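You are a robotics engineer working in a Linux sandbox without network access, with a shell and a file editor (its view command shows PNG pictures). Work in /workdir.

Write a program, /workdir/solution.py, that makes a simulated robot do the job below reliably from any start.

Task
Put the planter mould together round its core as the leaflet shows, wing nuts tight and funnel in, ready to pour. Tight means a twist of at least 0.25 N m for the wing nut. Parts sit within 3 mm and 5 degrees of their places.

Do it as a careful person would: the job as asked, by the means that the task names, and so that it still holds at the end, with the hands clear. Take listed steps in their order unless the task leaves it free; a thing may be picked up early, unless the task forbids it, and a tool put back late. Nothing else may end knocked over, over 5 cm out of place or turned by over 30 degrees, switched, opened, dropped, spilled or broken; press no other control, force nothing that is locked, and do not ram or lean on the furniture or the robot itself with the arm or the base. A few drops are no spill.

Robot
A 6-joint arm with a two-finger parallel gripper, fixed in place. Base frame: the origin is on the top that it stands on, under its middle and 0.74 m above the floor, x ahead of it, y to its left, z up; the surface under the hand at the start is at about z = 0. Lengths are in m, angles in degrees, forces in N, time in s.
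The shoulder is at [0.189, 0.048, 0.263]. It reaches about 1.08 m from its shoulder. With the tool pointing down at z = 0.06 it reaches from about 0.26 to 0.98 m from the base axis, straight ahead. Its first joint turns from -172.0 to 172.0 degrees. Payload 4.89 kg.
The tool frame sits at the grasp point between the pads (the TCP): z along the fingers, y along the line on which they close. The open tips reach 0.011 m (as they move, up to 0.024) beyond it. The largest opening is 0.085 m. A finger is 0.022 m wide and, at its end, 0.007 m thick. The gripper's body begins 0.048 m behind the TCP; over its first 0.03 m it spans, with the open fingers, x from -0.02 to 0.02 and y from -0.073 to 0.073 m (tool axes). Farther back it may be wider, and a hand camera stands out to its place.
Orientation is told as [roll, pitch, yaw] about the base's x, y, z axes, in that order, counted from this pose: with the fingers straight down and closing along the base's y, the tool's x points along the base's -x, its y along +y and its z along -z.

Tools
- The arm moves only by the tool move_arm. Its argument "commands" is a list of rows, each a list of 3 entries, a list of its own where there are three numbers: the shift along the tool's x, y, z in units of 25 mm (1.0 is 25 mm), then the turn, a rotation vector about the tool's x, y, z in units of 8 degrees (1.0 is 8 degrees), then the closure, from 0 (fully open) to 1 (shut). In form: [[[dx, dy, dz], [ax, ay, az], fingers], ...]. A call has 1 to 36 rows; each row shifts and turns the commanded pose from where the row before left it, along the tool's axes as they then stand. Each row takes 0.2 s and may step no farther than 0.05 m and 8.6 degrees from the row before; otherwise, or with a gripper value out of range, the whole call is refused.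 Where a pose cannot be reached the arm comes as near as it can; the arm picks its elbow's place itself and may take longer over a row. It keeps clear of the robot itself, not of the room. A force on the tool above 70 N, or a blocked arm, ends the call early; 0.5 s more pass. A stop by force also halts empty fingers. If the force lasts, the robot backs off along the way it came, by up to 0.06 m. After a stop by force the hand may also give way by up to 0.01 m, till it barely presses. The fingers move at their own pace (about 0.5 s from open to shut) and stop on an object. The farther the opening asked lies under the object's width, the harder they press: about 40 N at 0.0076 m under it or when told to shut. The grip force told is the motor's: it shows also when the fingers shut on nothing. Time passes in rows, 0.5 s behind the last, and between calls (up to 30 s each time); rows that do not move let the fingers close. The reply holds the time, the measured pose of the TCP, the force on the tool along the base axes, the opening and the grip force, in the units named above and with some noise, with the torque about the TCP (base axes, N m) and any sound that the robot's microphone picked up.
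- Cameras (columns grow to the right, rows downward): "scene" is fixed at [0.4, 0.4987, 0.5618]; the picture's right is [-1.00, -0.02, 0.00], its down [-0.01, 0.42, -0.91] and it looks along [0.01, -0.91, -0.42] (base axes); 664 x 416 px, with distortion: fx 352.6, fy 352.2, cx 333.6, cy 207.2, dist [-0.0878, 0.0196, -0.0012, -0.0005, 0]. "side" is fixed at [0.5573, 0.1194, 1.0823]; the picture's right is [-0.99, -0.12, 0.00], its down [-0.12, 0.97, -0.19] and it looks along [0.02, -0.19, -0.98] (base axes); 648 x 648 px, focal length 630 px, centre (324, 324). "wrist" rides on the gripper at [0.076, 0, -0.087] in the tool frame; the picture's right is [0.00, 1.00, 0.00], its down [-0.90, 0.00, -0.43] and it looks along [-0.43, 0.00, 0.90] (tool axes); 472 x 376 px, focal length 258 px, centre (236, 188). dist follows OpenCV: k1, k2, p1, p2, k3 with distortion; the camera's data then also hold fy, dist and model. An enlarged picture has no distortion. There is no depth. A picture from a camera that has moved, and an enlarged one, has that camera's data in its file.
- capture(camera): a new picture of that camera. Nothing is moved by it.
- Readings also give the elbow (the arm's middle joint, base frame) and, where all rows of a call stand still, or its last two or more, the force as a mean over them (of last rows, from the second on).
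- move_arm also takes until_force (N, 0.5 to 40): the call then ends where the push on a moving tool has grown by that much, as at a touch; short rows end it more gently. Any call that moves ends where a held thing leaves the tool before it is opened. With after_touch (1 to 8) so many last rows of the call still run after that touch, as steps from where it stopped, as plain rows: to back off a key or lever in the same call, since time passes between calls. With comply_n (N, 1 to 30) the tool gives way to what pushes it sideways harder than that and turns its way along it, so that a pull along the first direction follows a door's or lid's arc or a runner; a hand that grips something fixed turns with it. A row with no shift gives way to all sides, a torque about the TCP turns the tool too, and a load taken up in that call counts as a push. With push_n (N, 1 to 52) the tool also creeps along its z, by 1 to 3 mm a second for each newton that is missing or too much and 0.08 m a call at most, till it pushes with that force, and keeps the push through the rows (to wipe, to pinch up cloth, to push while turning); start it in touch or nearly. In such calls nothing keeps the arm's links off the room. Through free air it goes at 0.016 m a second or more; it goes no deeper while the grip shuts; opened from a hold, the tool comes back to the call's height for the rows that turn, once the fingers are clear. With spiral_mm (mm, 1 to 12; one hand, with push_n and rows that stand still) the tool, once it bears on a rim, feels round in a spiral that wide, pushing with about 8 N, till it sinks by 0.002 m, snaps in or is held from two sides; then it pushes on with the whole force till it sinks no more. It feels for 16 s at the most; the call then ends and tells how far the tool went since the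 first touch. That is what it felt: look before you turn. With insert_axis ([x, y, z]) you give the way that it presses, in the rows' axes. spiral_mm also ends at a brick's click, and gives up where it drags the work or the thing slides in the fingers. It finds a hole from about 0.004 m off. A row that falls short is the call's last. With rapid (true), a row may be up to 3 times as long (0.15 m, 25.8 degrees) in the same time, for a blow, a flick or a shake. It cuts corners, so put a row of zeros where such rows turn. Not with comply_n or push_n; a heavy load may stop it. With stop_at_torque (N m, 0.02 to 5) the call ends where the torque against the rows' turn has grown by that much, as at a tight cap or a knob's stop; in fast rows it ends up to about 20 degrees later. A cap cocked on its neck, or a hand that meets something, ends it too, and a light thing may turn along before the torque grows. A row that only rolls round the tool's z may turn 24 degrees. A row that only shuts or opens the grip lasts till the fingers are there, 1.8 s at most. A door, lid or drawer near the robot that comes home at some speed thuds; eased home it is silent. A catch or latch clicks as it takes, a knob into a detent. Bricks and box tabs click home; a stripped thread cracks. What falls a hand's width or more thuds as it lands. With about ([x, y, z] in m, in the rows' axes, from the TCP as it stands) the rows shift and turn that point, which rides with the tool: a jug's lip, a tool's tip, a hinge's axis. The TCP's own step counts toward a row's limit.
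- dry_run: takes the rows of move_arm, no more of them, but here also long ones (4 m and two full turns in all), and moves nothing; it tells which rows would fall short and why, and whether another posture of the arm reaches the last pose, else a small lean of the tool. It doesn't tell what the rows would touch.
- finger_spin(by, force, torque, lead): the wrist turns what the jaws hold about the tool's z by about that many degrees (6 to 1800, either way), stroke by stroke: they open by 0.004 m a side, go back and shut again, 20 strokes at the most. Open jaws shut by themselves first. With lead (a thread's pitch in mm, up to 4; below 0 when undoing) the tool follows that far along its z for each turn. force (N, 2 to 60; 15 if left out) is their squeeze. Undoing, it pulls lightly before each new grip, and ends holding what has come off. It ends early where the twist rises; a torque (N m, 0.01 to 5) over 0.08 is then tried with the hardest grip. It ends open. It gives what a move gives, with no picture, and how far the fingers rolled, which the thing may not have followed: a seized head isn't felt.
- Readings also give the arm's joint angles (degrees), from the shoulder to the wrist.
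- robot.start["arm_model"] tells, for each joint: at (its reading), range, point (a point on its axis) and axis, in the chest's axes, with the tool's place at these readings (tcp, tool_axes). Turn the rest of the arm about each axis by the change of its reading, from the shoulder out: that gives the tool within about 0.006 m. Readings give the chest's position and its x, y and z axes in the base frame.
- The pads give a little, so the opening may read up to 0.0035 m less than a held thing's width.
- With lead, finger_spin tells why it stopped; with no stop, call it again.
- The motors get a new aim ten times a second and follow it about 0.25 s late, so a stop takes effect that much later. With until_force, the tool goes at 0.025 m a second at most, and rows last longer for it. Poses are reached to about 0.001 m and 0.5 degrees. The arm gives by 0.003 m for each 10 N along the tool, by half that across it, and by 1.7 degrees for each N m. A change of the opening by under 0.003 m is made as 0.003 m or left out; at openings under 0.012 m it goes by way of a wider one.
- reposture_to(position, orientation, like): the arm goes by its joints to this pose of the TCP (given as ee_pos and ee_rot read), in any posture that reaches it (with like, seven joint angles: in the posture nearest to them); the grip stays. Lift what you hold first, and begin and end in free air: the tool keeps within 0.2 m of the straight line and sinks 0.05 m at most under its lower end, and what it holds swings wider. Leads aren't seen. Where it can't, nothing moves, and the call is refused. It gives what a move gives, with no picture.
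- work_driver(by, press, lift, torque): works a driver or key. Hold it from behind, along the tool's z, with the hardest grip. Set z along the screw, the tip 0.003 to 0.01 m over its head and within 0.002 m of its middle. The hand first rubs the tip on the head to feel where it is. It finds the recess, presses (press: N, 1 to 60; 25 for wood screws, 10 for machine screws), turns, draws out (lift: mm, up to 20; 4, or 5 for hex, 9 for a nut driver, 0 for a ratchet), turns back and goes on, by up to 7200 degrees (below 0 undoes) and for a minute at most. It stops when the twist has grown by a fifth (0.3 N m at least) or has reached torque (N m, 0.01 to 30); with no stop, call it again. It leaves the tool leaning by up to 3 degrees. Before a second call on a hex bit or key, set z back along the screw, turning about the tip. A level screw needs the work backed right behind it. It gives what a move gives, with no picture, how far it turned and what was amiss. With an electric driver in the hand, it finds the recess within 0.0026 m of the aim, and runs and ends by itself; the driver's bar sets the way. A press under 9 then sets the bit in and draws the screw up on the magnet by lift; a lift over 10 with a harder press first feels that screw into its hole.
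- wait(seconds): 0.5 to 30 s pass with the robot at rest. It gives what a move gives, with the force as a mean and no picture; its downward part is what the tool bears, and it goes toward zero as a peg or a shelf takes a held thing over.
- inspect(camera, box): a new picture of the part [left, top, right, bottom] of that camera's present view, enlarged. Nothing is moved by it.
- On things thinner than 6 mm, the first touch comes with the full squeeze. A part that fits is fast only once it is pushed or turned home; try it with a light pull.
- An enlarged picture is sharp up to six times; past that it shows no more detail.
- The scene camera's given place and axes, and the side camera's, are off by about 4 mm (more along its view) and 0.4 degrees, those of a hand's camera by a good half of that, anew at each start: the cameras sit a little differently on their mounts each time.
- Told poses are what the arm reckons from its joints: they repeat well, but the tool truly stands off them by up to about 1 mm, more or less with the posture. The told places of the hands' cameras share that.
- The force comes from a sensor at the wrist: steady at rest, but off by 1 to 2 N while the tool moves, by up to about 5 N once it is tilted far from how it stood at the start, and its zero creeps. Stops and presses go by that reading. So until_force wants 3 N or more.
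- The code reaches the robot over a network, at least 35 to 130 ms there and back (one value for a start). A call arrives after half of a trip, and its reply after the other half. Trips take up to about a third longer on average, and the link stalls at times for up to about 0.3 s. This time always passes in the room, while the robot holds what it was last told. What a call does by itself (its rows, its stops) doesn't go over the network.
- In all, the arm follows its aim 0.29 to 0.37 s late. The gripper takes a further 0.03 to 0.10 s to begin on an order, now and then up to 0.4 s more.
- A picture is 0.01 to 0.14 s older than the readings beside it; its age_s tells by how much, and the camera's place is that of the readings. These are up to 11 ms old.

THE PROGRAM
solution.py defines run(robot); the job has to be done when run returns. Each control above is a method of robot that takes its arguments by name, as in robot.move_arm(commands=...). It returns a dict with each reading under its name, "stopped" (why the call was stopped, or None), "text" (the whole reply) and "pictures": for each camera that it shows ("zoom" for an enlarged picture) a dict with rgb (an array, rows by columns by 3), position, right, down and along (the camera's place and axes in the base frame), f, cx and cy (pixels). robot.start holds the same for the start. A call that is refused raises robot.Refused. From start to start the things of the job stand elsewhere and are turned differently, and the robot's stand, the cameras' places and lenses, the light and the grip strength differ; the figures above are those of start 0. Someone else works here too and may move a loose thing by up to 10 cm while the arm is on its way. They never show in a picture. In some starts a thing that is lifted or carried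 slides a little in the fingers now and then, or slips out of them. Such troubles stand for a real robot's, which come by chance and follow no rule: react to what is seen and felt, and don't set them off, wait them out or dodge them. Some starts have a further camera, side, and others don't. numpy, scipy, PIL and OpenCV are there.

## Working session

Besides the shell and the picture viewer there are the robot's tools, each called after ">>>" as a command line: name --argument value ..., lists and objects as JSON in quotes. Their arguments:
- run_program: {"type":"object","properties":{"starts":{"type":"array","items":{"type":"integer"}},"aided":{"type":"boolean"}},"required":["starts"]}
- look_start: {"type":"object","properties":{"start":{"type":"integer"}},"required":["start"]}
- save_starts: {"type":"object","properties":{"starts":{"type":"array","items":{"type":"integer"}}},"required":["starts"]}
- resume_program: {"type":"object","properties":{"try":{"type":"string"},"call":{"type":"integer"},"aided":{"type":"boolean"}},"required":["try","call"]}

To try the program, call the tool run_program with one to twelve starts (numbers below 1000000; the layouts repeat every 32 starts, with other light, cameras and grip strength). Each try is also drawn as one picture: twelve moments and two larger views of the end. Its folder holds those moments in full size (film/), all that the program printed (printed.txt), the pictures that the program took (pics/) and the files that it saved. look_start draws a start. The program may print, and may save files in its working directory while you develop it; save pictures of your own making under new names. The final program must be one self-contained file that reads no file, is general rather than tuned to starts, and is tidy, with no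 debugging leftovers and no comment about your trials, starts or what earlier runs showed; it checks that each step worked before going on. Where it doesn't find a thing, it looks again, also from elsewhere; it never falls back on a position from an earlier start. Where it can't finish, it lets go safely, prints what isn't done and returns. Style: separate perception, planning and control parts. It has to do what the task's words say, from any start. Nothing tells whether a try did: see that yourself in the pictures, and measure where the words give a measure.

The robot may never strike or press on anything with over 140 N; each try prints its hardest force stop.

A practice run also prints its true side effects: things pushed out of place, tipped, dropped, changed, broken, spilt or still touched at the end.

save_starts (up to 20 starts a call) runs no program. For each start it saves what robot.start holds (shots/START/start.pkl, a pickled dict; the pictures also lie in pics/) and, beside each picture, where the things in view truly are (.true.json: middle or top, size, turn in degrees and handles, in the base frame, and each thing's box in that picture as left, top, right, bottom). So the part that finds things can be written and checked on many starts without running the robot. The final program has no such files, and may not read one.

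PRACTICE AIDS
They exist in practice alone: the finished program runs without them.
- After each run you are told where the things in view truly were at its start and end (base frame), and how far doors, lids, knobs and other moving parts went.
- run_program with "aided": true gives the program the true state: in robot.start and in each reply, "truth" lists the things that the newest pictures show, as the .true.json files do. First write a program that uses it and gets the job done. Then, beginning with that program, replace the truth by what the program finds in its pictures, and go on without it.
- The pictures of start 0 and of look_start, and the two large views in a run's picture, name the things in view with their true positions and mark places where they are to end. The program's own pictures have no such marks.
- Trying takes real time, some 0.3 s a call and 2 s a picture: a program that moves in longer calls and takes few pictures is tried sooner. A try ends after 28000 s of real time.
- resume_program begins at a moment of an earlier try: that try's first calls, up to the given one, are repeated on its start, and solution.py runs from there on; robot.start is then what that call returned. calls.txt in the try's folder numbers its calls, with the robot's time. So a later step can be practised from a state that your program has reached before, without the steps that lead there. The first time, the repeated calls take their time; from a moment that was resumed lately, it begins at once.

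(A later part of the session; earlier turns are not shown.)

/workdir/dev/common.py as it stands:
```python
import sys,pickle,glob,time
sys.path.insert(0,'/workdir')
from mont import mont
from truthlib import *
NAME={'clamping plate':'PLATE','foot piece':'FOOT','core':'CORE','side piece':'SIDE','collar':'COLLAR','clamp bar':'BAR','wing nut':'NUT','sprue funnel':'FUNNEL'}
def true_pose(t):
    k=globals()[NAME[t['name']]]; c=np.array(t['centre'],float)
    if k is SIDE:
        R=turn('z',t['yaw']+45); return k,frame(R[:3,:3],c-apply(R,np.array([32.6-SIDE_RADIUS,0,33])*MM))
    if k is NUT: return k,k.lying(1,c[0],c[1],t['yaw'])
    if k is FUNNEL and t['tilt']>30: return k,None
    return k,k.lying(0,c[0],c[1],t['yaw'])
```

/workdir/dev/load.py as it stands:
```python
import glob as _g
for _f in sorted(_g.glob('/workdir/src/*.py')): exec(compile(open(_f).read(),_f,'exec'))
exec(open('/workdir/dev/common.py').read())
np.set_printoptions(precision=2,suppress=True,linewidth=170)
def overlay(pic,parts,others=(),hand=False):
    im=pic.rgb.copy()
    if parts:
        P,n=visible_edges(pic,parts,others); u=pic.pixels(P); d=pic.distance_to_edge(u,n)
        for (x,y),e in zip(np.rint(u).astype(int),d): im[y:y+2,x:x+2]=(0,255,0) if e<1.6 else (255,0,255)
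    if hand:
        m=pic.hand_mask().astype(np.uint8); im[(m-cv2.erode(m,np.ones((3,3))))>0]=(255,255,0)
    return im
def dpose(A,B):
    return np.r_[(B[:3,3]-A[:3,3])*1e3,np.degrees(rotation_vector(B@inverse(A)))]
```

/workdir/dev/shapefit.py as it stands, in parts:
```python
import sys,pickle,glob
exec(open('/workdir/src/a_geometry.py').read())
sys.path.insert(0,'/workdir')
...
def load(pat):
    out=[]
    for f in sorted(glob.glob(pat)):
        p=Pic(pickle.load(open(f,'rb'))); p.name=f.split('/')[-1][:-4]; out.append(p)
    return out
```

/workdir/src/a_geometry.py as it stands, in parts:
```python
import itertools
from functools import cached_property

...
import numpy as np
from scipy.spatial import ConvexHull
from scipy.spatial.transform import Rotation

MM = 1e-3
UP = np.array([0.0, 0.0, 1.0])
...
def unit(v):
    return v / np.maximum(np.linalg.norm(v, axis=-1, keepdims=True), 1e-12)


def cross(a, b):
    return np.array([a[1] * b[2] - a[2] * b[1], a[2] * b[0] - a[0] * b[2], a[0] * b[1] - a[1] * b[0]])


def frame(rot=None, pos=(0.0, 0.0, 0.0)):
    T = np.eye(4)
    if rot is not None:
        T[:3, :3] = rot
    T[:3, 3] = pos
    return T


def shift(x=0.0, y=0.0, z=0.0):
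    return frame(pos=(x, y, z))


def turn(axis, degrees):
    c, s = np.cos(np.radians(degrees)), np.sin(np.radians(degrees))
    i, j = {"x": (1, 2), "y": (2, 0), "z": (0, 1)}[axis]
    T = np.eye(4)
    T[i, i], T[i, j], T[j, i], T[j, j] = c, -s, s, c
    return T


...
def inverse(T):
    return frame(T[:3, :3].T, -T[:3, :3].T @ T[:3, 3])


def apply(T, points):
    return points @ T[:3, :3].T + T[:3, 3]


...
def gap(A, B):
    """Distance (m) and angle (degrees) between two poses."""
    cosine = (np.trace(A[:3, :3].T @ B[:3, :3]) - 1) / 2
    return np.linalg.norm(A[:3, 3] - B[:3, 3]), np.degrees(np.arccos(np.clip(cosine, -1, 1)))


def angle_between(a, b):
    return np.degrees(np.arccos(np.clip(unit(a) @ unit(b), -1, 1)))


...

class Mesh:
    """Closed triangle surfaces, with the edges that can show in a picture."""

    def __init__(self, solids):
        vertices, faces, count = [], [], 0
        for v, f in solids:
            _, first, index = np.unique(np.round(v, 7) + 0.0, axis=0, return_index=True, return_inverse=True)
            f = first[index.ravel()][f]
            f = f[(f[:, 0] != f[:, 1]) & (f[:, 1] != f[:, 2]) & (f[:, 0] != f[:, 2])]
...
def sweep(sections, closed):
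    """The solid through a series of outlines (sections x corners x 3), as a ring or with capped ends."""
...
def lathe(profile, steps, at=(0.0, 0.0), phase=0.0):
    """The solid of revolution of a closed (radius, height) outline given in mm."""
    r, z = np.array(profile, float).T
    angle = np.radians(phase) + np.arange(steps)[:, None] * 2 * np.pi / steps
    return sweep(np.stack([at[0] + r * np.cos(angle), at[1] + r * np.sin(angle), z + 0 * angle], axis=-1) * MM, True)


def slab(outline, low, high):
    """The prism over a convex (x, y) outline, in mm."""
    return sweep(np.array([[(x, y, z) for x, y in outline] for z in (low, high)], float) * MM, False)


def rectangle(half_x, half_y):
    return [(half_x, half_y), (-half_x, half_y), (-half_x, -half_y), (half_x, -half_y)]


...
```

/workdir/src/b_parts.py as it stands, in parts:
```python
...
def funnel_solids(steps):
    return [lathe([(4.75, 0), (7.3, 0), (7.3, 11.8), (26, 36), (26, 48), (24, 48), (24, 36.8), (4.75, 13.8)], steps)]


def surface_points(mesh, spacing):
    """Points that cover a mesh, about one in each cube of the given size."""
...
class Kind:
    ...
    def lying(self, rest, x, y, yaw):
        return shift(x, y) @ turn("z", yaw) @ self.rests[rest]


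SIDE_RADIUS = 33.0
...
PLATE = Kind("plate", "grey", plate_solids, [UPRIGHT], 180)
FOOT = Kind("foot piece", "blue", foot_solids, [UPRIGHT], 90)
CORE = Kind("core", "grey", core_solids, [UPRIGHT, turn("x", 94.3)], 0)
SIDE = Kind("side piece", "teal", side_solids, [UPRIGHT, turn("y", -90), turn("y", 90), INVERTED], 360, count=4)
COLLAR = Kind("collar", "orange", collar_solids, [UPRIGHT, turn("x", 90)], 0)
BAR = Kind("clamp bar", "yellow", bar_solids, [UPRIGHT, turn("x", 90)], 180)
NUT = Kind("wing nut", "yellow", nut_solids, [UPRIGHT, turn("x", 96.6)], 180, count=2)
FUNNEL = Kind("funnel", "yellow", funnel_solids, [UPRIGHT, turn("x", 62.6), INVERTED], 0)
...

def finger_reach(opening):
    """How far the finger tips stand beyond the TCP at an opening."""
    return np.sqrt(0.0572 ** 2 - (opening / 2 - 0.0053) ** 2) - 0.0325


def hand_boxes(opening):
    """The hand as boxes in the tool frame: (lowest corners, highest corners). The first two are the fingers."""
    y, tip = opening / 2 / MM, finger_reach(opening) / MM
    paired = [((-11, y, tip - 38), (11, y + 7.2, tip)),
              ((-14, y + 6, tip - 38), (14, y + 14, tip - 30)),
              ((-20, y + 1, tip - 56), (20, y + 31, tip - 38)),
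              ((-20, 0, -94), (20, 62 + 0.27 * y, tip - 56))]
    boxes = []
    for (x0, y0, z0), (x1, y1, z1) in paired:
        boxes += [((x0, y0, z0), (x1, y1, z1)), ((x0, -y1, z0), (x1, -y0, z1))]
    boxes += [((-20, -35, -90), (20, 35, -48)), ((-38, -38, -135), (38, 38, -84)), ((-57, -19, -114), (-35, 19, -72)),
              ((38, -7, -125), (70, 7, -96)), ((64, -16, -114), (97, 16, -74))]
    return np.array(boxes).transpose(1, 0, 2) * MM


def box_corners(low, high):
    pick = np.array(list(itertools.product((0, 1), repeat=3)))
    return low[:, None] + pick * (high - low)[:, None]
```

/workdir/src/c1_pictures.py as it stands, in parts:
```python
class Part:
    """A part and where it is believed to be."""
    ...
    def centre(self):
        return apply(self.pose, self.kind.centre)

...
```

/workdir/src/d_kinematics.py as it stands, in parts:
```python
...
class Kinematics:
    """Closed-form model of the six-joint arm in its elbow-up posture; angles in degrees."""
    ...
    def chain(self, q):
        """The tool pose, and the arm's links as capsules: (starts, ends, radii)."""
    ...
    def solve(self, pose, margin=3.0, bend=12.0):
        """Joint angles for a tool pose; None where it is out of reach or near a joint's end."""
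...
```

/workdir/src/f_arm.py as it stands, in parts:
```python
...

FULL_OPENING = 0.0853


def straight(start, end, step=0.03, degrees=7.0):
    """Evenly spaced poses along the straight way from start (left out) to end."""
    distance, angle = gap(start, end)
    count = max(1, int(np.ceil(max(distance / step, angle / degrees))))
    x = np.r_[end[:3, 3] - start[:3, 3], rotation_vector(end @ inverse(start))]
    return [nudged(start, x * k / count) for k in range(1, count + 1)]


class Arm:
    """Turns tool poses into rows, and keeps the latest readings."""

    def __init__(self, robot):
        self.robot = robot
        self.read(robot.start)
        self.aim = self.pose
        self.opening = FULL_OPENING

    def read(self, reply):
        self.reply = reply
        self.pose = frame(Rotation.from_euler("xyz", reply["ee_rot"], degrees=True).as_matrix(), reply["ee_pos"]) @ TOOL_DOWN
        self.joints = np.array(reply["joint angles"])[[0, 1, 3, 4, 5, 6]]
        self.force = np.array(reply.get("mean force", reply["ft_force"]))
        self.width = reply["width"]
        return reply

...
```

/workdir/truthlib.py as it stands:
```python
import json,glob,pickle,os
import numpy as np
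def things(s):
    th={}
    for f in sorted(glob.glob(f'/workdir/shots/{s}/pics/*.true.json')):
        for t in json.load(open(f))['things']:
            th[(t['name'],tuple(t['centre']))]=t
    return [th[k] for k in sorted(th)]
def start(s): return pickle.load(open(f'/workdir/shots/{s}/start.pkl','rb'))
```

View /workdir/v.png

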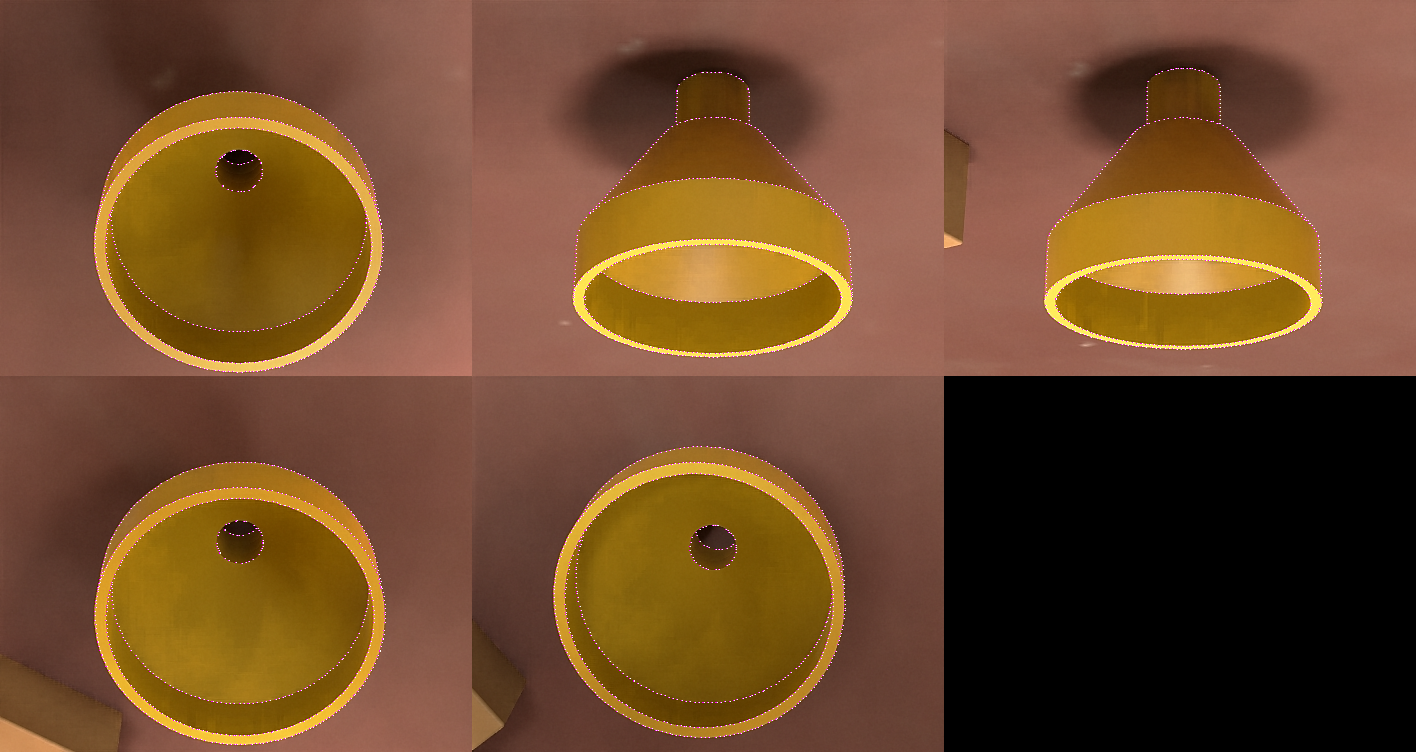

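```bash
cd /workdir; 
python3 - <<'E'
p='src/a_geometry.py'; s=open(p).read()
s=s.replace("from scipy.spatial import ConvexHull\n","from scipy.spatial import cKDTree\n")
open(p,'w').write(s)
p='src/b_parts.py'; s=open(p).read()
s=s.replace("""    return [lathe([(4.75, 0), (7.3, 0), (7.3, 11.8), (26, 36), (26, 48), (24, 48), (24, 36.8), (4.75, 13.8)], steps)]""",
"""    return [lathe([(4.7, 0), (6.3, 0), (7.3, 1), (7.3, 13.5), (10.7, 13.5), (26, 36), (26, 48), (24, 48), (24, 36.7),
                   (4.7, 13.7)], steps)]""")
open(p,'w').write(s)
p='src/f_arm.py'; s=open(p).read()
a=s.index("def straight"); b=s.index("class Arm")
straight=s[a:b]; s=s[:a]+s[b:]; s=s.replace("FULL_OPENING = 0.0853\n\n\n","")
open(p,'w').write(s)
p='src/a_geometry.py'; s=open(p).read()
s=s.replace("class Mesh:",straight+"class Mesh:")
open(p,'w').write(s)
p='src/b_parts.py'; s=open(p).read()
s=s.replace("\n\ndef finger_reach","\nFULL_OPENING = 0.0853\n\n\ndef finger_reach")
open(p,'w').write(s)
E
cat > src/e1_space.py <<'E'


# ======================================================================================
# Planning: free space and routes
# ======================================================================================

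def stand_points():
    """The arm's own plinth and the pole on it."""
    plinth = Mesh([slab([(160, 120), (-115, 120), (-115, -215), (160, -215)], 70, 100)])
    pole = Mesh([lathe([(0, 100), (42, 100), (42, 1200), (0, 1200)], 8, at=(-80, -170))])
    return np.vstack([surface_points(plinth, 12 * MM), surface_points(pole, 30 * MM)])


def distances_to_links(points, starts, ends, radii):
    along = ends - starts
    offsets = points[:, None] - starts
    share = np.clip(np.sum(offsets * along, axis=2) / np.sum(along * along, axis=1), 0, 1)
    return np.linalg.norm(offsets - share[..., None] * along, axis=2) - radii


def distances_to_hand(points, opening):
    """For each box of the hand, its distance from the nearest of some points given in the tool frame."""
    low, high = hand_boxes(opening)
    if len(points) == 0:
        return np.ones(len(low))
    outside = np.maximum(np.maximum(low - points[:, None], points[:, None] - high), 0)
    return np.sqrt(np.sum(outside ** 2, axis=2).min(axis=0))


class Space:
    """What stands round the arm: a cloud of points, the table top, and the wall as (normal, offset)."""

    STAND = stand_points()
    AMPLE = 0.03

    def __init__(self, kinematics, clouds, wall):
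        self.kinematics, self.wall = kinematics, wall
        self.cloud = np.vstack([self.STAND, *clouds])
        self.tree = cKDTree(self.cloud)
        self.sparse = self.cloud[np.unique(np.floor(self.cloud / 0.015), axis=0, return_index=True)[1]]

    def room(self, joints, opening, load=None):
        """The free room round the fingers, and round the rest of the hand, the arm and a load (tool-frame points)."""
        tool, links = self.kinematics.chain(joints)
        near = self.cloud[self.tree.query_ball_point(apply(tool, np.array([0.01, 0, -0.06])), 0.125)]
        corners = apply(tool, box_corners(*hand_boxes(opening)))
        hand = np.minimum(distances_to_hand(apply(inverse(tool), near), opening), corners[..., 2].min(axis=1))
        normal, offset = self.wall
        starts, ends, radii = (column[2:] for column in links)
        rest = [self.AMPLE, hand[2:].min(), offset - (corners @ normal).max(),
                distances_to_links(self.sparse, starts, ends, radii + 0.005).min(),
                np.min(np.minimum(starts[:, 2], ends[:, 2]) - radii),
                np.min(offset - np.maximum(starts @ normal, ends @ normal) - radii),
                distances_to_links(corners.reshape(-1, 3), *(column[:5] for column in links)).min() - 0.005,
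                distances_to_links(np.array([starts[-1], ends[-1]]), *(column[:4] for column in links)).min() - 0.055]
        if load is not None:
            points = apply(tool, load)
            rest += [self.tree.query(points, distance_upper_bound=self.AMPLE)[0].min(), points[:, 2].min()]
        return min(hand[:2].min(), self.AMPLE), min(rest)

    def raised(self, pose, height):
        """Joint angles that hold a pose higher up, drawn toward the middle of the arm's reach if need be."""
        out = (pose[:3, 3] - self.kinematics.base) * (1, 1, 0)
        inward = unit(out) * 0.5 - out
        for share in (0, 0.1, 0.2, 0.4, 0.7, 1):
            joints = self.kinematics.solve(shift(*(share * inward + height * UP)) @ pose)
            if joints is not None:
                return joints
        return None

    def route(self, start, end, opening, load=None):
        """Legs (lists of poses, one a row) of a free way between two poses, as low as may be; None if there is none."""
        first, last = (self.kinematics.solve(pose, margin=0, bend=0) for pose in (start, end))
        if first is None or last is None:
            return None
        at_ends = [min(self.room(joints, opening, load)) for joints in (first, last)]
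        needs = [min(0.018, 0.7 * room - 0.5 * MM) for room in at_ends]
        for level in (0, 0.03, 0.06, 0.1, 0.15, 0.22, 0.32, 0.45):
            height = min(start[2, 3], end[2, 3]) + level
            over = [self.raised(pose, max(height - pose[2, 3], 0)) for pose in (start, end)]
            if over[0] is None or over[1] is None:
                continue
            legs = [(first, over[0]), (over[0], over[1]), (over[1], last)]
            if all(self._is_free(a, b, opening, load, (start, end), needs) for a, b in legs):
                return [self._rows(a, b) for a, b in legs if np.abs(b - a).max() > 0.01]
        return None

    def _is_free(self, a, b, opening, load, ends, needs):
        count = 3 * len(self._rows(a, b))
        for k in sorted(range(1, count + 1), key=lambda k: -(k & -k)):
            joints = a + (b - a) * k / count
            place = self.kinematics.chain(joints)[0][:3, 3]
            aside = [np.linalg.norm((place - pose[:3, 3]) * (1, 1, 0.1)) for pose in ends]
            if min(self.room(joints, opening, load)) < min(0.018, *(n + 0.25 * d for n, d in zip(needs, aside))):
                return False
        return True

    def _rows(self, a, b):
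        count = 1
        while True:
            shares = np.arange(count + 1) / count
            shares -= 0.08 * np.sin(2 * np.pi * shares)
            poses = [self.kinematics.chain(a + (b - a) * share)[0] for share in shares]
            excess = max(np.max(np.divide(gap(p, q), (0.046, 8.0))) for p, q in zip(poses, poses[1:]))
            if excess <= 1:
                return poses[1:]
            count = max(count + 1, int(count * excess))
E
cat > src/e2_grasps.py <<'E'


# ======================================================================================
# Planning: grasps, and the transfers that bring a part to its place
# ======================================================================================

class Pinch:
    """Where the pads may take a part (mm): the middle, the line of closing, the width there, how far the
    tips go past the middle, the play when open, the most slant against the part's axis, and a cost."""

    def __init__(self, middle, across, width, depth, play, slant=180, cost=0):
        self.middle, self.across = np.array(middle, float) * MM, np.array(across, float)
        self.width, self.depth, self.opening = width * MM, depth * MM, min((width + play) * MM, FULL_OPENING)
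        self.slant, self.cost = slant, cost


def directions(count, first=0.0, full=180.0):
    return [turn("z", first + k * full / count)[:3, 0] for k in range(count)]


PINCHES = {
    FOOT: [Pinch((0, 0, 17), way, 50.3, 5, 14) for way in directions(4, 22.5)],
    CORE: [Pinch((0, 0, 51), way, 12, 8, 20) for way in directions(12)]
    + [Pinch((0, 0, 26), way, 35, 9, 20, cost=25) for way in directions(12)],
    SIDE: [Pinch((-0.5, 0, 59), (1, 0, 0), 19, 7, 13, slant=12),
           Pinch((-0.5, 0, 36), (0, 1, 0), 64.8, 8, 18, cost=30)],
    COLLAR: [Pinch(44.6 * way + 28 * UP, way, 6.9, 6.5, 16, slant=55) for way in directions(24, full=360)],
    BAR: [Pinch((0, 0, 8), (0, 1, 0), 33.7, 5.5, 20)],
    NUT: [Pinch((0, 0, 14.5), (1, 0, 0), 42, 8, 14)],
    FUNNEL: [Pinch((0, 0, 41), way, 52, 8, 18) for way in directions(12)],
}


class Grasp:
    """A pinch and the tool's pose in the part's frame."""

    def __init__(self, pinch, tool):
        self.pinch, self.tool = pinch, tool
        self.slant = angle_between(tool[:3, 2], -UP)


def grasps_of(part):
    """The ways to take a part as it lies, from above or tilted about the line of closing."""
    grasps, local = [], inverse(part.pose)
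    for pinch in PINCHES[part.kind]:
        across, middle = part.pose[:3, :3] @ pinch.across, apply(part.pose, pinch.middle)
        if abs(across[2]) > 0.3:
            continue
        down, tip = unit(across * across[2] - UP), finger_reach(pinch.width)
        fingers = box_corners(*hand_boxes(pinch.width))[:2].reshape(-1, 3)
        for tilt, sign in itertools.product((0, *range(-60, 0, 5), *range(5, 61, 5)), (1, -1)):
            tool = frame(np.stack([cross(sign * across, down), sign * across, down], axis=1), middle)
            tool = tool @ turn("y", tilt) @ shift(z=pinch.depth - tip)
            tool = shift(z=max(0, 1.6 * MM - apply(tool, fingers)[:, 2].min())) @ tool
            x, _, z = apply(inverse(tool), middle)
            grasp = Grasp(pinch, local @ tool)
            if abs(x) < 7.5 * MM and tip - z > 3.5 * MM and grasp.slant <= pinch.slant:
                grasps.append(grasp)
    return grasps


def fits_round(kind, grasp):
    """Whether the hand, open and shut, keeps clear of the part that it takes."""
    points = apply(inverse(grasp.tool), kind.points)
    wide, shut = (distances_to_hand(points, w) for w in (grasp.pinch.opening, grasp.pinch.width + 3 * MM))
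    return wide.min() > 2.5 * MM and shut[:2].min() > 0 and shut[2:].min() > 4 * MM


def backed_off(tool, distance):
    return tool @ shift(z=-distance)


class Goal:
    """A pose to put a part in, and how far above it the part is still clear of everything."""

    def __init__(self, pose, entry=0.0, slant=180, cost=0.0, final=False):
        self.pose, self.entry, self.slant, self.cost, self.final = pose, entry, slant, cost, final


class Planner:
    """Finds a grasp that suits both where a part lies and where it is to go, by way of the table if need be."""

    APPROACH, HOVER = 0.055, 0.008

    def __init__(self, space, spots):
        self.space, self.spots = space, spots

    def plan(self, part, goals, shunned=()):
        """The first transfer, as (grasp, goal); None if there is no way."""
        stages = [Goal(part.kind.lying(rest, x, y, yaw), cost=8 * rank + 10 * rest)
                  for rank, (x, y) in enumerate(self.spots) for rest in range(len(part.kind.rests))
                  for yaw in range(0, 360, 30) if not (part.kind is FUNNEL and rest == 0)]
        known = {}

        def leads_on(stage, count):
            if (stage, count) not in known:
                known[stage, count] = first_of(Part(part.kind, stage.pose), count, 1) is not None
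            return known[stage, count]

        def first_of(start, count, choices, shunned=()):
            if count == 1:
                return self.transfer(start, goals, choices, shunned)
            return self.transfer(start, stages, choices, shunned, lambda stage: leads_on(stage, count - 1))

        for count in (1, 2, 3):
            found = first_of(part, count, 10, shunned)
            if found:
                return found
        return None

    def transfer(self, part, goals, choices, shunned=(), useful=lambda goal: True):
        """The best of the first few workable pairs of grasp and goal."""
        grasps = grasps_of(part)
        if not grasps or not goals:
            return None
        tools = np.array([grasp.tool for grasp in grasps])
        picks, places = part.pose @ tools, np.array([goal.pose for goal in goals])[:, None] @ tools
        tilts = [np.degrees(np.arccos(np.clip(-poses[..., 2, 2], -1, 1))) for poses in (picks, places)]
        costs = sum(tilt + tilt ** 2 / 60 for tilt in tilts) + [grasp.pinch.cost for grasp in grasps]
        costs += np.array([goal.cost for goal in goals])[:, None]
        for tool in shunned:
            costs += [60 * (gap(pick, tool)[1] < 20) for pick in picks]
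        slants = np.array([goal.slant for goal in goals])[:, None]
        costs[(tilts[1] > 65) | (np.array([grasp.slant for grasp in grasps]) > slants)] = np.inf
        costs += np.random.default_rng(0).random(costs.shape)
        at_pick, found = {}, []
        for j, i in zip(*np.unravel_index(np.argsort(costs, axis=None), costs.shape)):
            if costs[j, i] >= min([np.inf] + [cost for cost, _, _ in found]) or len(found) >= choices:
                break
            if i not in at_pick:
                at_pick[i] = self.taking(part, grasps[i])
            at_place = at_pick[i] and self.putting(grasps[i], goals[j])
            if at_place and useful(goals[j]):
                swing = 0.04 * abs(at_pick[i][1][5] - at_place[1][5])
                found.append((costs[j, i] + at_pick[i][0] + at_place[0] + swing, grasps[i], goals[j]))
        return min(found, key=lambda entry: entry[0])[1:] if found else None

    def taking(self, part, grasp):
        tool = part.pose @ grasp.tool
        poses = [tool, backed_off(tool, 0.02), backed_off(tool, self.APPROACH), shift(z=0.025) @ tool]
        return self._rate(poses, grasp.pinch.opening, lambda: fits_round(part.kind, grasp))

    def putting(self, grasp, goal):
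        tool = goal.pose @ grasp.tool
        rise = goal.entry + self.HOVER
        poses = [tool, backed_off(tool, 0.02), backed_off(tool, self.APPROACH), shift(z=rise) @ tool]
        return self._rate(poses, grasp.pinch.opening, lambda: True)

    def _rate(self, poses, opening, check):
        """A penalty for cramped or stretched poses, and the joint angles of the first; None if they cannot be had."""
        heights = apply(poses[0], box_corners(*hand_boxes(opening)))[..., 2]
        if heights[:2].min() < 1.0 * MM or heights[2:].min() < 4 * MM:
            return None
        solutions = []
        for pose in poses:
            solutions.append(self.space.kinematics.solve(pose, margin=6.0))
            if solutions[-1] is None:
                return None
        least = 1.0
        for joints in solutions:
            fingers, rest = self.space.room(joints, opening)
            if fingers < 0.9 * MM or rest < 4 * MM:
                return None
            least = min(least, rest)
        if not check():
            return None
        stretch = max(0.0, 30 - min(joints[2] for joints in solutions))
        return 1500 * max(0.0, 0.02 - least) + stretch, solutions[0]
E
cat > src/e3_seats.py <<'E'


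class Seat:
    """A part's place in the plate's frame (mm), and the height above which the part is clear of the mould."""

    def __init__(self, kind, x, height, entry, yaw=0):
        self.kind, self.entry = kind, (entry - height) * MM
        self.pose = turn("z", yaw) @ shift(x * MM, 0, height * MM)
        self.part = None

    def poses(self, plate):
        """All poses in which the part fills this seat."""
        yaws = range(0, 360, 30 if self.kind is NUT else self.kind.period or 15)
        return [plate.pose @ self.pose @ turn("z", yaw) for yaw in yaws]

    def goals(self, plate):
        slant = {NUT: 2, SIDE: 12}.get(self.kind, 180)
        return [Goal(pose, self.entry, slant, final=True) for pose in self.poses(plate)]


def leaflet_steps():
    return [[Seat(FOOT, 0, 16, 20)],
            [Seat(CORE, 0, 38, 49)],
            [Seat(SIDE, SIDE_RADIUS, 24, 98, yaw) for yaw in (45, 135, 225, 315)],
            [Seat(COLLAR, 0, 72, 98)],
            [Seat(BAR, 0, 107.2, 133)],
            [Seat(NUT, x, 121, 133) for x in (-80, 80)],
            [Seat(FUNNEL, 0, 107.6, 121)]]
E
cat >> dev/common.py <<'E'
def true_world(th):
    parts=[];clouds=[];wall=None
    for t in th:
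        c=np.array(t['centre'],float)
        if t['name'] in NAME:
            k,p=true_pose(t)
            if p is None: p=k.lying(1,c[0],c[1],t['yaw'])
            parts.append(Part(k,p))
        elif t['name']=='leaflet':
            T=shift(c[0],c[1])@turn('z',t['yaw'])
            m=Mesh([sweep(np.array([[(x,-96.5,0),(x,57,265),(x,96,0)] for x in(-210,210)])*MM,False)])
            clouds.append(apply(T,surface_points(m,0.008))); n=T[:3,1]; wall=(n,n@apply(T,np.array([0,0.105,0])))
        elif abs(t['foot_top_z'][0])<0.01:
            s=np.array(t['size'])*500
            clouds.append(apply(shift(c[0],c[1])@turn('z',t['yaw']),surface_points(Mesh([slab(rectangle(s[0],s[1]),0,2*s[2])]),0.006)))
    return parts,clouds,wall
def true_spots(space,parts,near):
    g=np.stack(np.meshgrid(np.arange(-1,1,.02),np.arange(-1,1,.02)),-1).reshape(-1,2)
    r=np.linalg.norm(g-space.kinematics.base[:2],axis=1); g=g[(r>.38)&(r<.72)]
    hull=cv2.convexHull(np.array([p.centre[:2] for p in parts],np.float32))
    g=g[[cv2.pointPolygonTest(hull,tuple(map(float,x)),True)>-0.06 for x in g]]
    d=cKDTree(space.cloud[:,:2]).query(g)[0]; sc=np.minimum(d,0.16)-0.1*np.linalg.norm(g-near[:2],axis=1); out=[]
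    for i in np.argsort(-sc):
        if d[i]>0.06 and all(np.linalg.norm(g[i]-o)>0.1 for o in out): out.append(g[i])
    return out[:3]
E
cat > t_plan.py <<'E'
exec(open('dev/load.py').read())
for s in (map(int,sys.argv[1:]) if sys.argv[1:] else range(32)):
    K=Kinematics(start(s)); parts,clouds,wall=true_world(things(s)); allp=[Part(p.kind,p.pose) for p in parts]
    plate=[p for p in parts if p.kind is PLATE][0]; out=[]; t0=time.time(); placed=[]
    for step in leaflet_steps():
        for seat in step:
            c=[p for p in parts if p.kind is seat.kind and p not in placed]
            if not c: out.append('none'); continue
            part=c[0]; txt=''
            for n in range(4):
                sp=Space(K,clouds+[p.points for p in parts if p is not part],wall)
                pl=Planner(sp,true_spots(sp,allp,part.centre)); r=pl.plan(part,seat.goals(plate))
                if r is None: txt+='FAIL(r%.2f)'%np.linalg.norm((part.centre-K.base)[:2]); part.pose=seat.poses(plate)[0]; break
                g,goal=r; a=part.pose@g.tool; b=goal.pose@g.tool
                ta,tb=angle_between(a[:3,2],-UP),angle_between(b[:3,2],-UP)
                if ta>1 or tb>1 or not goal.final: txt+='%.0f>%.0f '%(ta,tb)
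                if sp.route(shift(z=.025)@a,shift(z=goal.entry+.008)@b,g.pinch.width,apply(inverse(g.tool),part.kind.points[::3])) is None: txt+='NOROUTE '
                part.pose=goal.pose
                if goal.final: break
            placed.append(part)
            if txt: out.append(seat.kind.name[:4]+':'+txt)
    print(s,'%.0fs'%(time.time()-t0),'|'.join(out),flush=True)
E
timeout 570 python3 t_plan.py
```

```text
(no output)
```

```bash
cd /workdir; timeout -s INT 25 python3 t_plan.py 0 2>&1 | tail -25
```

```text
  File "/workdir/src/e2_grasps.py", line 97, in leads_on
    known[stage, count] = first_of(Part(part.kind, stage.pose), count, 1) is not None
                          ~~~~~~~~^^^^^^^^^^^^^^^^^^^^^^^^^^^^^^^^^^^^^^^
  File "/workdir/src/e2_grasps.py", line 103, in first_of
    return self.transfer(start, stages, choices, shunned, lambda stage: leads_on(stage, count - 1))
           ~~~~~~~~~~~~~^^^^^^^^^^^^^^^^^^^^^^^^^^^^^^^^^^^^^^^^^^^^^^^^^^^^^^^^^^^^^^^^^^^^^^^^^^^
  File "/workdir/src/e2_grasps.py", line 132, in transfer
    at_place = at_pick[i] and self.putting(grasps[i], goals[j])
                              ~~~~~~~~~~~~^^^^^^^^^^^^^^^^^^^^^
  File "/workdir/src/e2_grasps.py", line 147, in putting
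    return self._rate(poses, grasp.pinch.opening, lambda: True)
           ~~~~~~~~~~^^^^^^^^^^^^^^^^^^^^^^^^^^^^^^^^^^^^^^^^^^
  File "/workdir/src/e2_grasps.py", line 161, in _rate
    fingers, rest = self.space.room(joints, opening)
                    ~~~~~~~~~~~~~~~^^^^^^^^^^^^^^^^^
  File "/workdir/src/e1_space.py", line 47, in room
    hand = np.minimum(distances_to_hand(apply(inverse(tool), near), opening), corners[..., 2].min(axis=1))
                      ~~~~~~~~~~~~~~~~~^^^^^^^^^^^^^^^^^^^^^^^^^^^^^^^^^^^^^
  File "/workdir/src/e1_space.py", line 23, in distances_to_hand
    low, high = hand_boxes(opening)
                ~~~~~~~~~~^^^^^^^^^
  File "/workdir/src/b_parts.py", line 136, in hand_boxes
    return np.array(boxes).transpose(1, 0, 2) * MM
           ~~~~~~~~^^^^^^^
KeyboardInterrupt
```

```bash
cd /workdir; cat > t.py <<'E'
exec(open('dev/load.py').read())
s=0
K=Kinematics(start(s)); parts,clouds,wall=true_world(things(s))
plate=[p for p in parts if p.kind is PLATE][0]
for step in leaflet_steps():
    seat=step[0]; part=[p for p in parts if p.kind is seat.kind][0]
    sp=Space(K,clouds+[p.points for p in parts if p is not part],wall); pl=Planner(sp,[])
    G=grasps_of(part); print(seat.kind.name,len(G),sum(fits_round(part.kind,g) for g in G), sum(pl.taking(part,g) is not None for g in G))
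    if G:
        g=G[0]; q=K.solve(part.pose@g.tool); P=apply(inverse(g.tool),part.kind.points)
        print('  ',distances_to_hand(P,g.pinch.opening)*1e3,distances_to_hand(P,g.pinch.width+3*MM)*1e3,np.array(sp.room(q,g.pinch.opening))*1e3, K.solve(seat.poses(plate)[0]@g.tool) is not None and np.array(sp.room(K.solve(seat.poses(plate)[0]@g.tool),g.pinch.opening))*1e3)
    part.pose=seat.poses(plate)[0]
E
timeout 100 python3 t.py
```

```text
foot piece 200 88 77
   [  5.27   4.67  27.31  27.31  32.56  32.56  38.14  38.14  48.15  84.15  78.72 102.15  94.22] [  1.52   1.52  22.46  22.46  28.86  28.86  35.58  35.58  48.15  84.15  78.72 102.15  94.22] [15.14 30.  ] [15.14  3.23]
core 1200 800 522
   [  4.72   4.86  21.94  22.02  25.06  25.11  40.01  40.01  55.7   91.7   85.19 108.85 100.83] [  1.5    1.62  15.56  15.62  21.33  21.34  39.04  39.04  55.7   91.7   85.19 108.85 100.83] [30. 30.] [30.   11.93]
side piece 60 60 11AttributeError: 'NoneType' object has no attribute 'radians'

The above exception was the direct cause of the following exception:

Traceback (most recent call last):
  File "/workdir/t.py", line 11, in <module>
    print('  ',distances_to_hand(P,g.pinch.opening)*1e3,distances_to_hand(P,g.pinch.width+3*MM)*1e3,np.array(sp.room(q,g.pinch.opening))*1e3, K.solve(seat.poses(plate)[0]@g.tool) is not None and np.array(sp.room(K.solve(seat.poses(plate)[0]@g.tool),g.pinch.opening))*1e3)
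                                                                                                             ~~~~~~~^^^^^^^^^^^^^^^^^^^
  File "/workdir/src/e1_space.py", line 44, in room
    tool, links = self.kinematics.chain(joints)
                  ~~~~~~~~~~~~~~~~~~~~~^^^^^^^^
  File "/workdir/src/d_kinematics.py", line 31, in chain
    q1, q2, q3, q4, q5, q6 = np.radians(q)
                             ~~~~~~~~~~^^^
TypeError: loop of ufunc does not support argument 0 of type NoneType which has no callable radians method
```

```bash
cd /workdir; sed -i 's/^from functools import cached_property/from functools import cached_property, lru_cache/' src/a_geometry.py
sed -i 's/^def hand_boxes(opening):/@lru_cache(maxsize=64)\ndef hand_boxes(opening):/' src/b_parts.py
cat > t.py <<'E'
exec(open('dev/load.py').read())
s=0
K=Kinematics(start(s)); parts,clouds,wall=true_world(things(s))
plate=[p for p in parts if p.kind is PLATE][0]
for step in leaflet_steps():
  for seat,part in zip(step,[p for p in parts if p.kind is step[0].kind]):
    sp=Space(K,clouds+[p.points for p in parts if p is not part],wall); pl=Planner(sp,[])
    t=time.time(); r=pl.transfer(part,seat.goals(plate),10); print(seat.kind.name,'%.2f'%(time.time()-t),r and (r[0].slant,r[0].pinch.cost),flush=True)
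    if r is None and part.kind is SIDE:
        for g in grasps_of(part):
            if g.slant>11: continue
            q=K.solve(part.pose@g.tool); q2=K.solve(seat.poses(plate)[0]@g.tool)
            print(round(g.slant),g.pinch.cost,q,q is not None and np.array(sp.room(q,g.pinch.opening))*1e3,q2 is not None and np.array(sp.room(q2,g.pinch.opening))*1e3)
    part.pose=seat.poses(plate)[0]
E
timeout 100 python3 t.py
```

```text
foot piece 0.20 (np.float64(0.0), 0)
core 0.20 (np.float64(0.0), 0)
side piece 0.01 None
0 0 None False [0.   8.86]
0 0 None False [0.   8.86]
10 0 None False [0.   8.36]
10 0 None False [0.   8.37]
5 0 None False [0.   8.55]
5 0 None False [0.  8.6]
5 0 None False [0.  8.6]
5 0 None False [0.   8.55]
10 0 None False [0.   8.37]
10 0 None False [0.   8.36]
0 30 None False [7.5 0. ]
0 30 None False [7.5 0. ]
10 30 None False [7.38 3.25]
10 30 None False [4.95 0.  ]
5 30 None False [7.43 0.04]
5 30 None False [5.56 0.  ]
5 30 None False [5.56 0.  ]
5 30 None False [7.43 0.04]
10 30 None False [4.95 0.  ]
10 30 None False [7.38 3.25]
side piece 0.25 None
0 0 [-62.57  12.95 143.23 156.18  90.   -33.57] [30. 30.] [0.   8.86]
0 0 [-62.57  12.95 143.23 156.18  90.   146.43] [30. 30.] [0.   8.86]
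10 0 [-67.16  13.11 150.47 171.47  83.84 -37.74] [30. 30.] [0.   8.36]
10 0 [-58.96  15.29 135.81 142.42  94.98 150.41] [30. 30.] [0.   8.37]
5 0 [-64.73  12.63 146.88 163.57  87.08 -35.63] [30. 30.] [0.   8.55]
5 0 [-60.66  13.88 139.53 149.16  92.62 148.44] [30. 30.] [0.   8.62]
5 0 [-60.66  13.88 139.53 149.16  92.62 -31.56] [30. 30.] [0.   8.62]
5 0 [-64.73  12.63 146.88 163.57  87.08 144.37] [30. 30.] [0.   8.55]
10 0 [-58.96  15.29 135.81 142.42  94.98 -29.59] [30. 30.] [0.   8.37]
10 0 [-67.16  13.11 150.47 171.47  83.84 142.26] [30. 30.] [0.   8.36]
0 30 [ -62.57   19.49  143.94  163.43   90.   -123.57] [30. 30.] [1.09 0.  ]
0 30 [-62.57  19.49 143.94 163.43  90.    56.43] [30. 30.] [1.09 0.  ]
10 30 [ -68.18   18.88  141.82  154.34   82.26 -129.61] [30. 30.] [0.39 2.65]
10 30 [-56.39  21.73 145.18 171.54  98.87  62.25] [30. 30.] [0.98 0.  ]
5 30 [ -65.46   18.98  142.99  158.99   85.98 -126.57] [30. 30.] [0.39 0.  ]
5 30 [-59.54  20.41 144.67 167.63  94.31  59.37] [30. 30.] [1.06 0.  ]
5 30 [ -59.54   20.41  144.67  167.63   94.31 -120.63] [30. 30.] [1.06 0.  ]
5 30 [-65.46  18.98 142.99 158.99  85.98  53.43] [30. 30.] [0.39 0.  ]
10 30 [ -56.39   21.73  145.18  171.54   98.87 -117.75] [30. 30.] [0.98 0.  ]
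10 30 [-68.18  18.88 141.82 154.34  82.26  50.39] [30. 30.] [0.39 2.65]
side piece 0.26 None
0 0 [-18.82  11.77 145.09 156.86  90.    24.18] [30. 30.] [0.   8.86]
0 0 [ -18.82   11.77  145.09  156.86   90.   -155.82] [30. 30.] [0.   8.86]
10 0 [-15.34  13.73 150.19 172.79  94.62  27.3 ] [30. 30.] [0.   8.36]
10 0 [ -21.61   12.78  139.38  142.83   86.37 -158.91] [30. 30.] [0.   8.37]
5 0 [-17.17  12.31 147.74 164.55  92.18  25.74] [30. 30.] [0.   8.55]
5 0 [ -20.3    11.97  142.3   149.65   88.07 -157.38] [30. 30.] [0.   8.62]
5 0 [-20.3   11.97 142.3  149.65  88.07  22.62] [30. 30.] [0.   8.62]
5 0 [ -17.17   12.31  147.74  164.55   92.18 -154.26] [30. 30.] [0.   8.55]
10 0 [-21.61  12.78 139.38 142.83  86.37  21.09] [30. 30.] [0.   8.37]
10 0 [ -15.34   13.73  150.19  172.79   94.62 -152.7 ] [30. 30.] [0.   8.36]
0 30 [-18.82  18.66 145.84 164.5   90.   -65.82] [30. 30.] [1.09 0.  ]
0 30 [-18.82  18.66 145.84 164.5   90.   114.18] [30. 30.] [1.09 0.  ]
10 30 [-26.06  19.06 150.69 172.69  80.44 -72.81] [30. 30.] [0.39 3.25]
10 30 [-12.6   19.94 140.57 155.41  98.61 120.79] [30. 30.] [0.98 0.  ]
5 30 [-22.32  18.62 148.33 168.72  85.32 -69.25] [30. 30.] [0.39 0.04]
5 30 [-15.58  19.11 143.25 160.06  94.44 117.51] [30. 30.] [1.06 0.  ]
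5 30 [-15.58  19.11 143.25 160.06  94.44 -62.49] [30. 30.] [1.06 0.  ]
5 30 [-22.32  18.62 148.33 168.72  85.32 110.75] [30. 30.] [0.39 0.04]
10 30 [-12.6   19.94 140.57 155.41  98.61 -59.21] [30. 30.] [0.98 0.  ]
10 30 [-26.06  19.06 150.69 172.69  80.44 107.19] [30. 30.] [0.39 3.25]
side piece 0.29 None
0 0 [ -58.58   27.86  116.89  144.75   90.   -139.58] [30. 30.] [0.   8.86]
0 0 [-58.58  27.86 116.89 144.75  90.    40.42] [30. 30.] [0.   8.86]
10 0 [ -61.59   29.28  111.85  133.15   83.94 -143.02] [30.   22.01] [0.   8.47]
10 0 [-55.2   27.92 121.22 156.39  96.9   43.36] [30. 30.] [0.   8.37]
5 0 [ -60.14   28.4   114.45  138.95   86.87 -141.24] [30. 30.] [0.  8.6]
5 0 [-56.93  27.69 119.15 150.56  93.35  41.96] [30. 30.] [0.   8.62]
5 0 [ -56.93   27.69  119.15  150.56   93.35 -138.04] [30. 30.] [0.   8.62]
5 0 [-60.14  28.4  114.45 138.95  86.87  38.76] [30. 30.] [0.  8.6]
10 0 [ -55.2    27.92  121.22  156.39   96.9  -136.64] [30. 30.] [0.   8.37]
10 0 [-61.59  29.28 111.85 133.15  83.94  36.98] [30. 30.] [0.   8.47]
0 30 [-58.58  31.76 117.37 149.13  90.   130.42] [27.19 24.16] [1.09 0.  ]
0 30 [-58.58  31.76 117.37 149.13  90.   -49.58] [27.19 24.16] [1.09 0.  ]
10 30 [-55.16  33.8  110.9  137.74  97.2  134.28] [26.24 21.41] [0.24 2.65]
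10 30 [-62.45  31.08 123.27 160.34  81.98 -53.03] [28.11 26.79] [0.98 0.  ]
5 30 [-56.81  32.63 114.2  143.46  93.7  132.3 ] [26.69 22.87] [0.39 0.  ]
5 30 [-60.46  31.23 120.4  154.75  86.09 -51.36] [27.68 25.77] [1.06 0.  ]
5 30 [-60.46  31.23 120.4  154.75  86.09 128.64] [27.68 25.77] [1.06 0.  ]
5 30 [-56.81  32.63 114.2  143.46  93.7  -47.7 ] [26.69 22.87] [0.39 0.  ]
10 30 [-62.45  31.08 123.27 160.34  81.98 126.97] [28.11 26.79] [0.98 0.  ]
10 30 [-55.16  33.8  110.9  137.74  97.2  -45.72] [26.24 21.41] [0.24 2.65]
collar 0.24 (np.float64(0.0), 0)
clamp bar 0.06 (np.float64(0.0), 0)
wing nut 0.00 None
wing nut 0.00 None
funnel 0.19 (np.float64(0.0), 0)
```

```bash
cd /workdir; python3 - <<'E'
p='src/e2_grasps.py'; s=open(p).read()
s=s.replace("""    SIDE: [Pinch((-0.5, 0, 59), (1, 0, 0), 19, 7, 13, slant=12),
           Pinch((-0.5, 0, 36), (0, 1, 0), 64.8, 8, 18, cost=30)],""","""    SIDE: [Pinch((-0.5, 0, 60.5), (1, 0, 0), 19, 5, 12, slant=2),
           Pinch((-0.5, 0, 57), (1, 0, 0), 20, 8, 16, slant=40, cost=25),
           Pinch((-0.5, 0, 38), (0, 1, 0), 64.8, 8, 18, cost=30)],""")
a=s.index("class Grasp:")
s=s[:a]+'''class Grasp:
    """A pinch and the tool's pose in the part's frame."""

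    def __init__(self, kind, pinch, tool):
        self.kind, self.pinch, self.tool = kind, pinch, tool
        self.slant = np.degrees(np.arccos(np.clip(-tool[2, 2], -1, 1)))

    @cached_property
    def fits(self):
        """Whether the hand, open and shut, keeps clear of the part that it takes."""
        points = apply(inverse(self.tool), self.kind.points)
        wide, shut = (distances_to_hand(points, w) for w in (self.pinch.opening, self.pinch.width + 6 * MM))
        return wide.min() > 2.5 * MM and shut[:2].min() > 0 and shut[2:].min() > 4 * MM


def grasps_of(kind, pose):
    """The ways to take a part as it lies, from above or tilted about the line of closing."""
    grasps, local = [], inverse(pose)
    for pinch in PINCHES[kind]:
        across, middle = pose[:3, :3] @ pinch.across, apply(pose, pinch.middle)
        if abs(across[2]) > 0.3:
            continue
        down, tip = unit(across * across[2] - UP), finger_reach(pinch.width)
        fingers = box_corners(*hand_boxes(pinch.width))[:2].reshape(-1, 3)
        for tilt in range(-60, 61, 5 if kind is not NUT else 2):
            tool = frame(np.stack([cross(across, down), across, down], axis=1), middle)
            tool = tool @ turn("y", tilt) @ shift(z=pinch.depth - tip)
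            tool = shift(z=max(0, 1.6 * MM - apply(tool, fingers)[:, 2].min())) @ tool
            x, _, z = apply(inverse(tool), middle)
            if abs(x) < 7.5 * MM and tip - z > 3.5 * MM:
                grasps += [Grasp(kind, pinch, local @ tool @ turn("z", roll)) for roll in (0, 180)]
    return [grasp for grasp in grasps if grasp.slant <= grasp.pinch.slant]


def backed_off(tool, distance):
    return tool @ shift(z=-distance)


class Stop:
    """A pose for a part to be taken from or put in: how far above it the part is clear of everything,
    the most slant of the tool against the part's axis, and the ways to take the part from there."""

    def __init__(self, pose, entry=0.0, slant=180, cost=0.0, grasps=None):
        self.pose, self.entry, self.slant, self.cost, self.grasps = pose, entry, slant, cost, grasps


class Planner:
    """Finds a grasp that suits both where a part lies and where it is to go, by way of the table if need be."""

    APPROACH, HOVER, EFFORT = 0.055, 0.008, 6000

    def __init__(self, space, part, goals, spots, shunned=()):
        self.space, self.goals, self.shunned = space, goals, shunned
        self.start = Stop(part.pose, entry=0.017, grasps=grasps_of(part.kind, part.pose))
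        self.stages, self.ratings, self.onward = [], {}, {}
        for rest in range(part.kind is FUNNEL, len(part.kind.rests)):
            grasps = grasps_of(part.kind, part.kind.rests[rest])
            self.stages += [Stop(part.kind.lying(rest, x, y, yaw), cost=8 * rank + 10 * rest, grasps=grasps)
                            for rank, (x, y) in enumerate(spots) for yaw in range(0, 360, 30)]

    def first_transfer(self):
        """(grasp, stop) for the first of as few transfers as may be; None if there is no way."""
        for count in (1, 2, 3):
            found = self._transfer(self.start, count, choices=10)
            if found:
                return found
        return None

    def _leads_on(self, stage, count):
        if (stage, count) not in self.onward:
            self.onward[stage, count] = count == 0 or self._transfer(stage, count, choices=1) is not None
        return self.onward[stage, count]

    def _transfer(self, start, count, choices):
        """The best of the first few pairs of grasp and stop from which the goal is reached in count transfers."""
        grasps, stops = start.grasps, self.goals if count == 1 else self.stages
        if not grasps or not stops:
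            return None
        tools = np.array([grasp.tool for grasp in grasps])
        picks, places = start.pose @ tools, np.array([stop.pose for stop in stops])[:, None] @ tools
        tilts = [np.degrees(np.arccos(np.clip(-poses[..., 2, 2], -1, 1))) for poses in (picks, places)]
        costs = sum(tilt + tilt ** 2 / 60 for tilt in tilts) + [grasp.pinch.cost for grasp in grasps]
        costs += np.array([[stop.cost] for stop in stops]) + np.random.default_rng(0).random(costs.shape)
        for tool in self.shunned:
            costs += [60 * (gap(pick, tool)[1] < 20) for pick in picks]
        costs[(tilts[1] > 65) | (np.array([grasp.slant for grasp in grasps]) > [[stop.slant] for stop in stops])] = np.inf
        found = [(np.inf, None)]
        for j, i in zip(*np.unravel_index(np.argsort(costs, axis=None), costs.shape)):
            if costs[j, i] >= min(cost for cost, _ in found) or len(found) > choices:
                break
            if self.onward.get((stops[j], count - 1), True) and self.ratings.get((grasps[i], stops[j]), True):
                taking = self._rating(grasps[i], start)
                putting = taking and self._rating(grasps[i], stops[j])
                if putting and self._leads_on(stops[j], count - 1):
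                    swing = 0.04 * abs(taking[1][5] - putting[1][5])
                    found.append((costs[j, i] + taking[0] + putting[0] + swing, (grasps[i], stops[j])))
        return min(found, key=lambda entry: entry[0])[1]

    def _rating(self, grasp, stop):
        if (grasp, stop) not in self.ratings:
            self.ratings[grasp, stop] = self._rate(grasp, stop)
        return self.ratings[grasp, stop]

    def _rate(self, grasp, stop):
        """A penalty for being cramped or stretched, and the joint angles; None if the hand cannot get there."""
        tool, opening = stop.pose @ grasp.tool, grasp.pinch.opening
        heights = apply(tool, box_corners(*hand_boxes(opening)))[..., 2]
        if heights[:2].min() < 1.0 * MM or heights[2:].min() < 4 * MM:
            return None
        poses = [tool, shift(z=stop.entry + self.HOVER) @ tool, backed_off(tool, 0.02), backed_off(tool, self.APPROACH)]
        solutions = list(itertools.takewhile(lambda joints: joints is not None,
                                             (self.space.kinematics.solve(pose, margin=6.0) for pose in poses)))
        if len(solutions) < len(poses) or self.space.queries > self.EFFORT:
            return None
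        least = 1.0
        for joints in solutions:
            fingers, rest = self.space.room(joints, opening)
            if fingers < 0.9 * MM or rest < 4 * MM:
                return None
            least = min(least, rest)
        stretch = max(0.0, 30 - min(joints[2] for joints in solutions))
        return (1500 * max(0.0, 0.02 - least) + stretch, solutions[0]) if grasp.fits else None
'''
open(p,'w').write(s)
p='src/e1_space.py'; s=open(p).read()
s=s.replace("self.kinematics, self.wall = kinematics, wall\n","self.kinematics, self.wall, self.queries = kinematics, wall, 0\n")
s=s.replace("""        tool, links = self.kinematics.chain(joints)
        near""","""        self.queries += 1
        tool, links = self.kinematics.chain(joints)
        near""")
open(p,'w').write(s)
p='src/e3_seats.py'; s=open(p).read()
s=s.replace("[Goal(pose, self.entry, slant, final=True)","[Stop(pose, self.entry, slant)").replace("{NUT: 2, SIDE: 12}","{NUT: 3, SIDE: 3}")
open(p,'w').write(s)
p='t_plan.py'; s=open(p).read()
s=s.replace("pl=Planner(sp,true_spots(sp,allp,part.centre)); r=pl.plan(part,seat.goals(plate))","pl=Planner(sp,part,seat.goals(plate),true_spots(sp,allp,part.centre)); r=pl.first_transfer()").replace("goal.final","(goal.grasps is None)")
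open(p,'w').write(s)
E
(timeout 280 python3 t_plan.py $(seq 0 2 31) > o1.txt & timeout 280 python3 t_plan.py $(seq 1 2 31) > o2.txt; wait); sort -n o1.txt o2.txt
```

```text
0 7s side:35>35 |wing:0>0 56>41 |wing:0>0 56>41 
1 6s foot:10>10 |side:5>5 |wing:56>41 |wing:0>0 56>41 
2 6s side:NOROUTE |side:5>5 NOROUTE |wing:56>41 NOROUTE |wing:FAIL(r0.56)
4 7s core:20>20 NOROUTE |side:5>5 |wing:0>0 54>43 NOROUTE NOROUTE |wing:0>0 56>41 
6 15s foot:NOROUTE |wing:10>10 60>37 NOROUTE |wing:0>0 54>43 NOROUTE NOROUTE |funn:30>33 Traceback (most recent call last):
  File "/workdir/t_plan.py", line 12, in <module>
    pl=Planner(sp,part,seat.goals(plate),true_spots(sp,allp,part.centre)); r=pl.first_transfer()
                                                                             ~~~~~~~~~~~~~~~~~^^
  File "/workdir/src/e2_grasps.py", line 98, in first_transfer
    found = self._transfer(self.start, count, choices=10)
  File "/workdir/src/e2_grasps.py", line 126, in _transfer
    taking = self._rating(grasps[i], start)
  File "/workdir/src/e2_grasps.py", line 135, in _rating
    self.ratings[grasp, stop] = self._rate(grasp, stop)
                                ~~~~~~~~~~^^^^^^^^^^^^^
  File "/workdir/src/e2_grasps.py", line 151, in _rate
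    fingers, rest = self.space.room(joints, opening)
                    ~~~~~~~~~~~~~~~^^^^^^^^^^^^^^^^^
  File "/workdir/src/e1_space.py", line 49, in room
    normal, offset = self.wall
    ^^^^^^^^^^^^^^
TypeError: cannot unpack non-iterable NoneType object
Traceback (most recent call last):
  File "/workdir/t_plan.py", line 12, in <module>
    pl=Planner(sp,part,seat.goals(plate),true_spots(sp,allp,part.centre)); r=pl.first_transfer()
                                                                             ~~~~~~~~~~~~~~~~~^^
  File "/workdir/src/e2_grasps.py", line 98, in first_transfer
    found = self._transfer(self.start, count, choices=10)
  File "/workdir/src/e2_grasps.py", line 126, in _transfer
    taking = self._rating(grasps[i], start)
  File "/workdir/src/e2_grasps.py", line 135, in _rating
    self.ratings[grasp, stop] = self._rate(grasp, stop)
                                ~~~~~~~~~~^^^^^^^^^^^^^
  File "/workdir/src/e2_grasps.py", line 151, in _rate
    fingers, rest = self.space.room(joints, opening)
                    ~~~~~~~~~~~~~~~^^^^^^^^^^^^^^^^^
  File "/workdir/src/e1_space.py", line 49, in room
    normal, offset = self.wall
    ^^^^^^^^^^^^^^
TypeError: cannot unpack non-iterable NoneType object
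```

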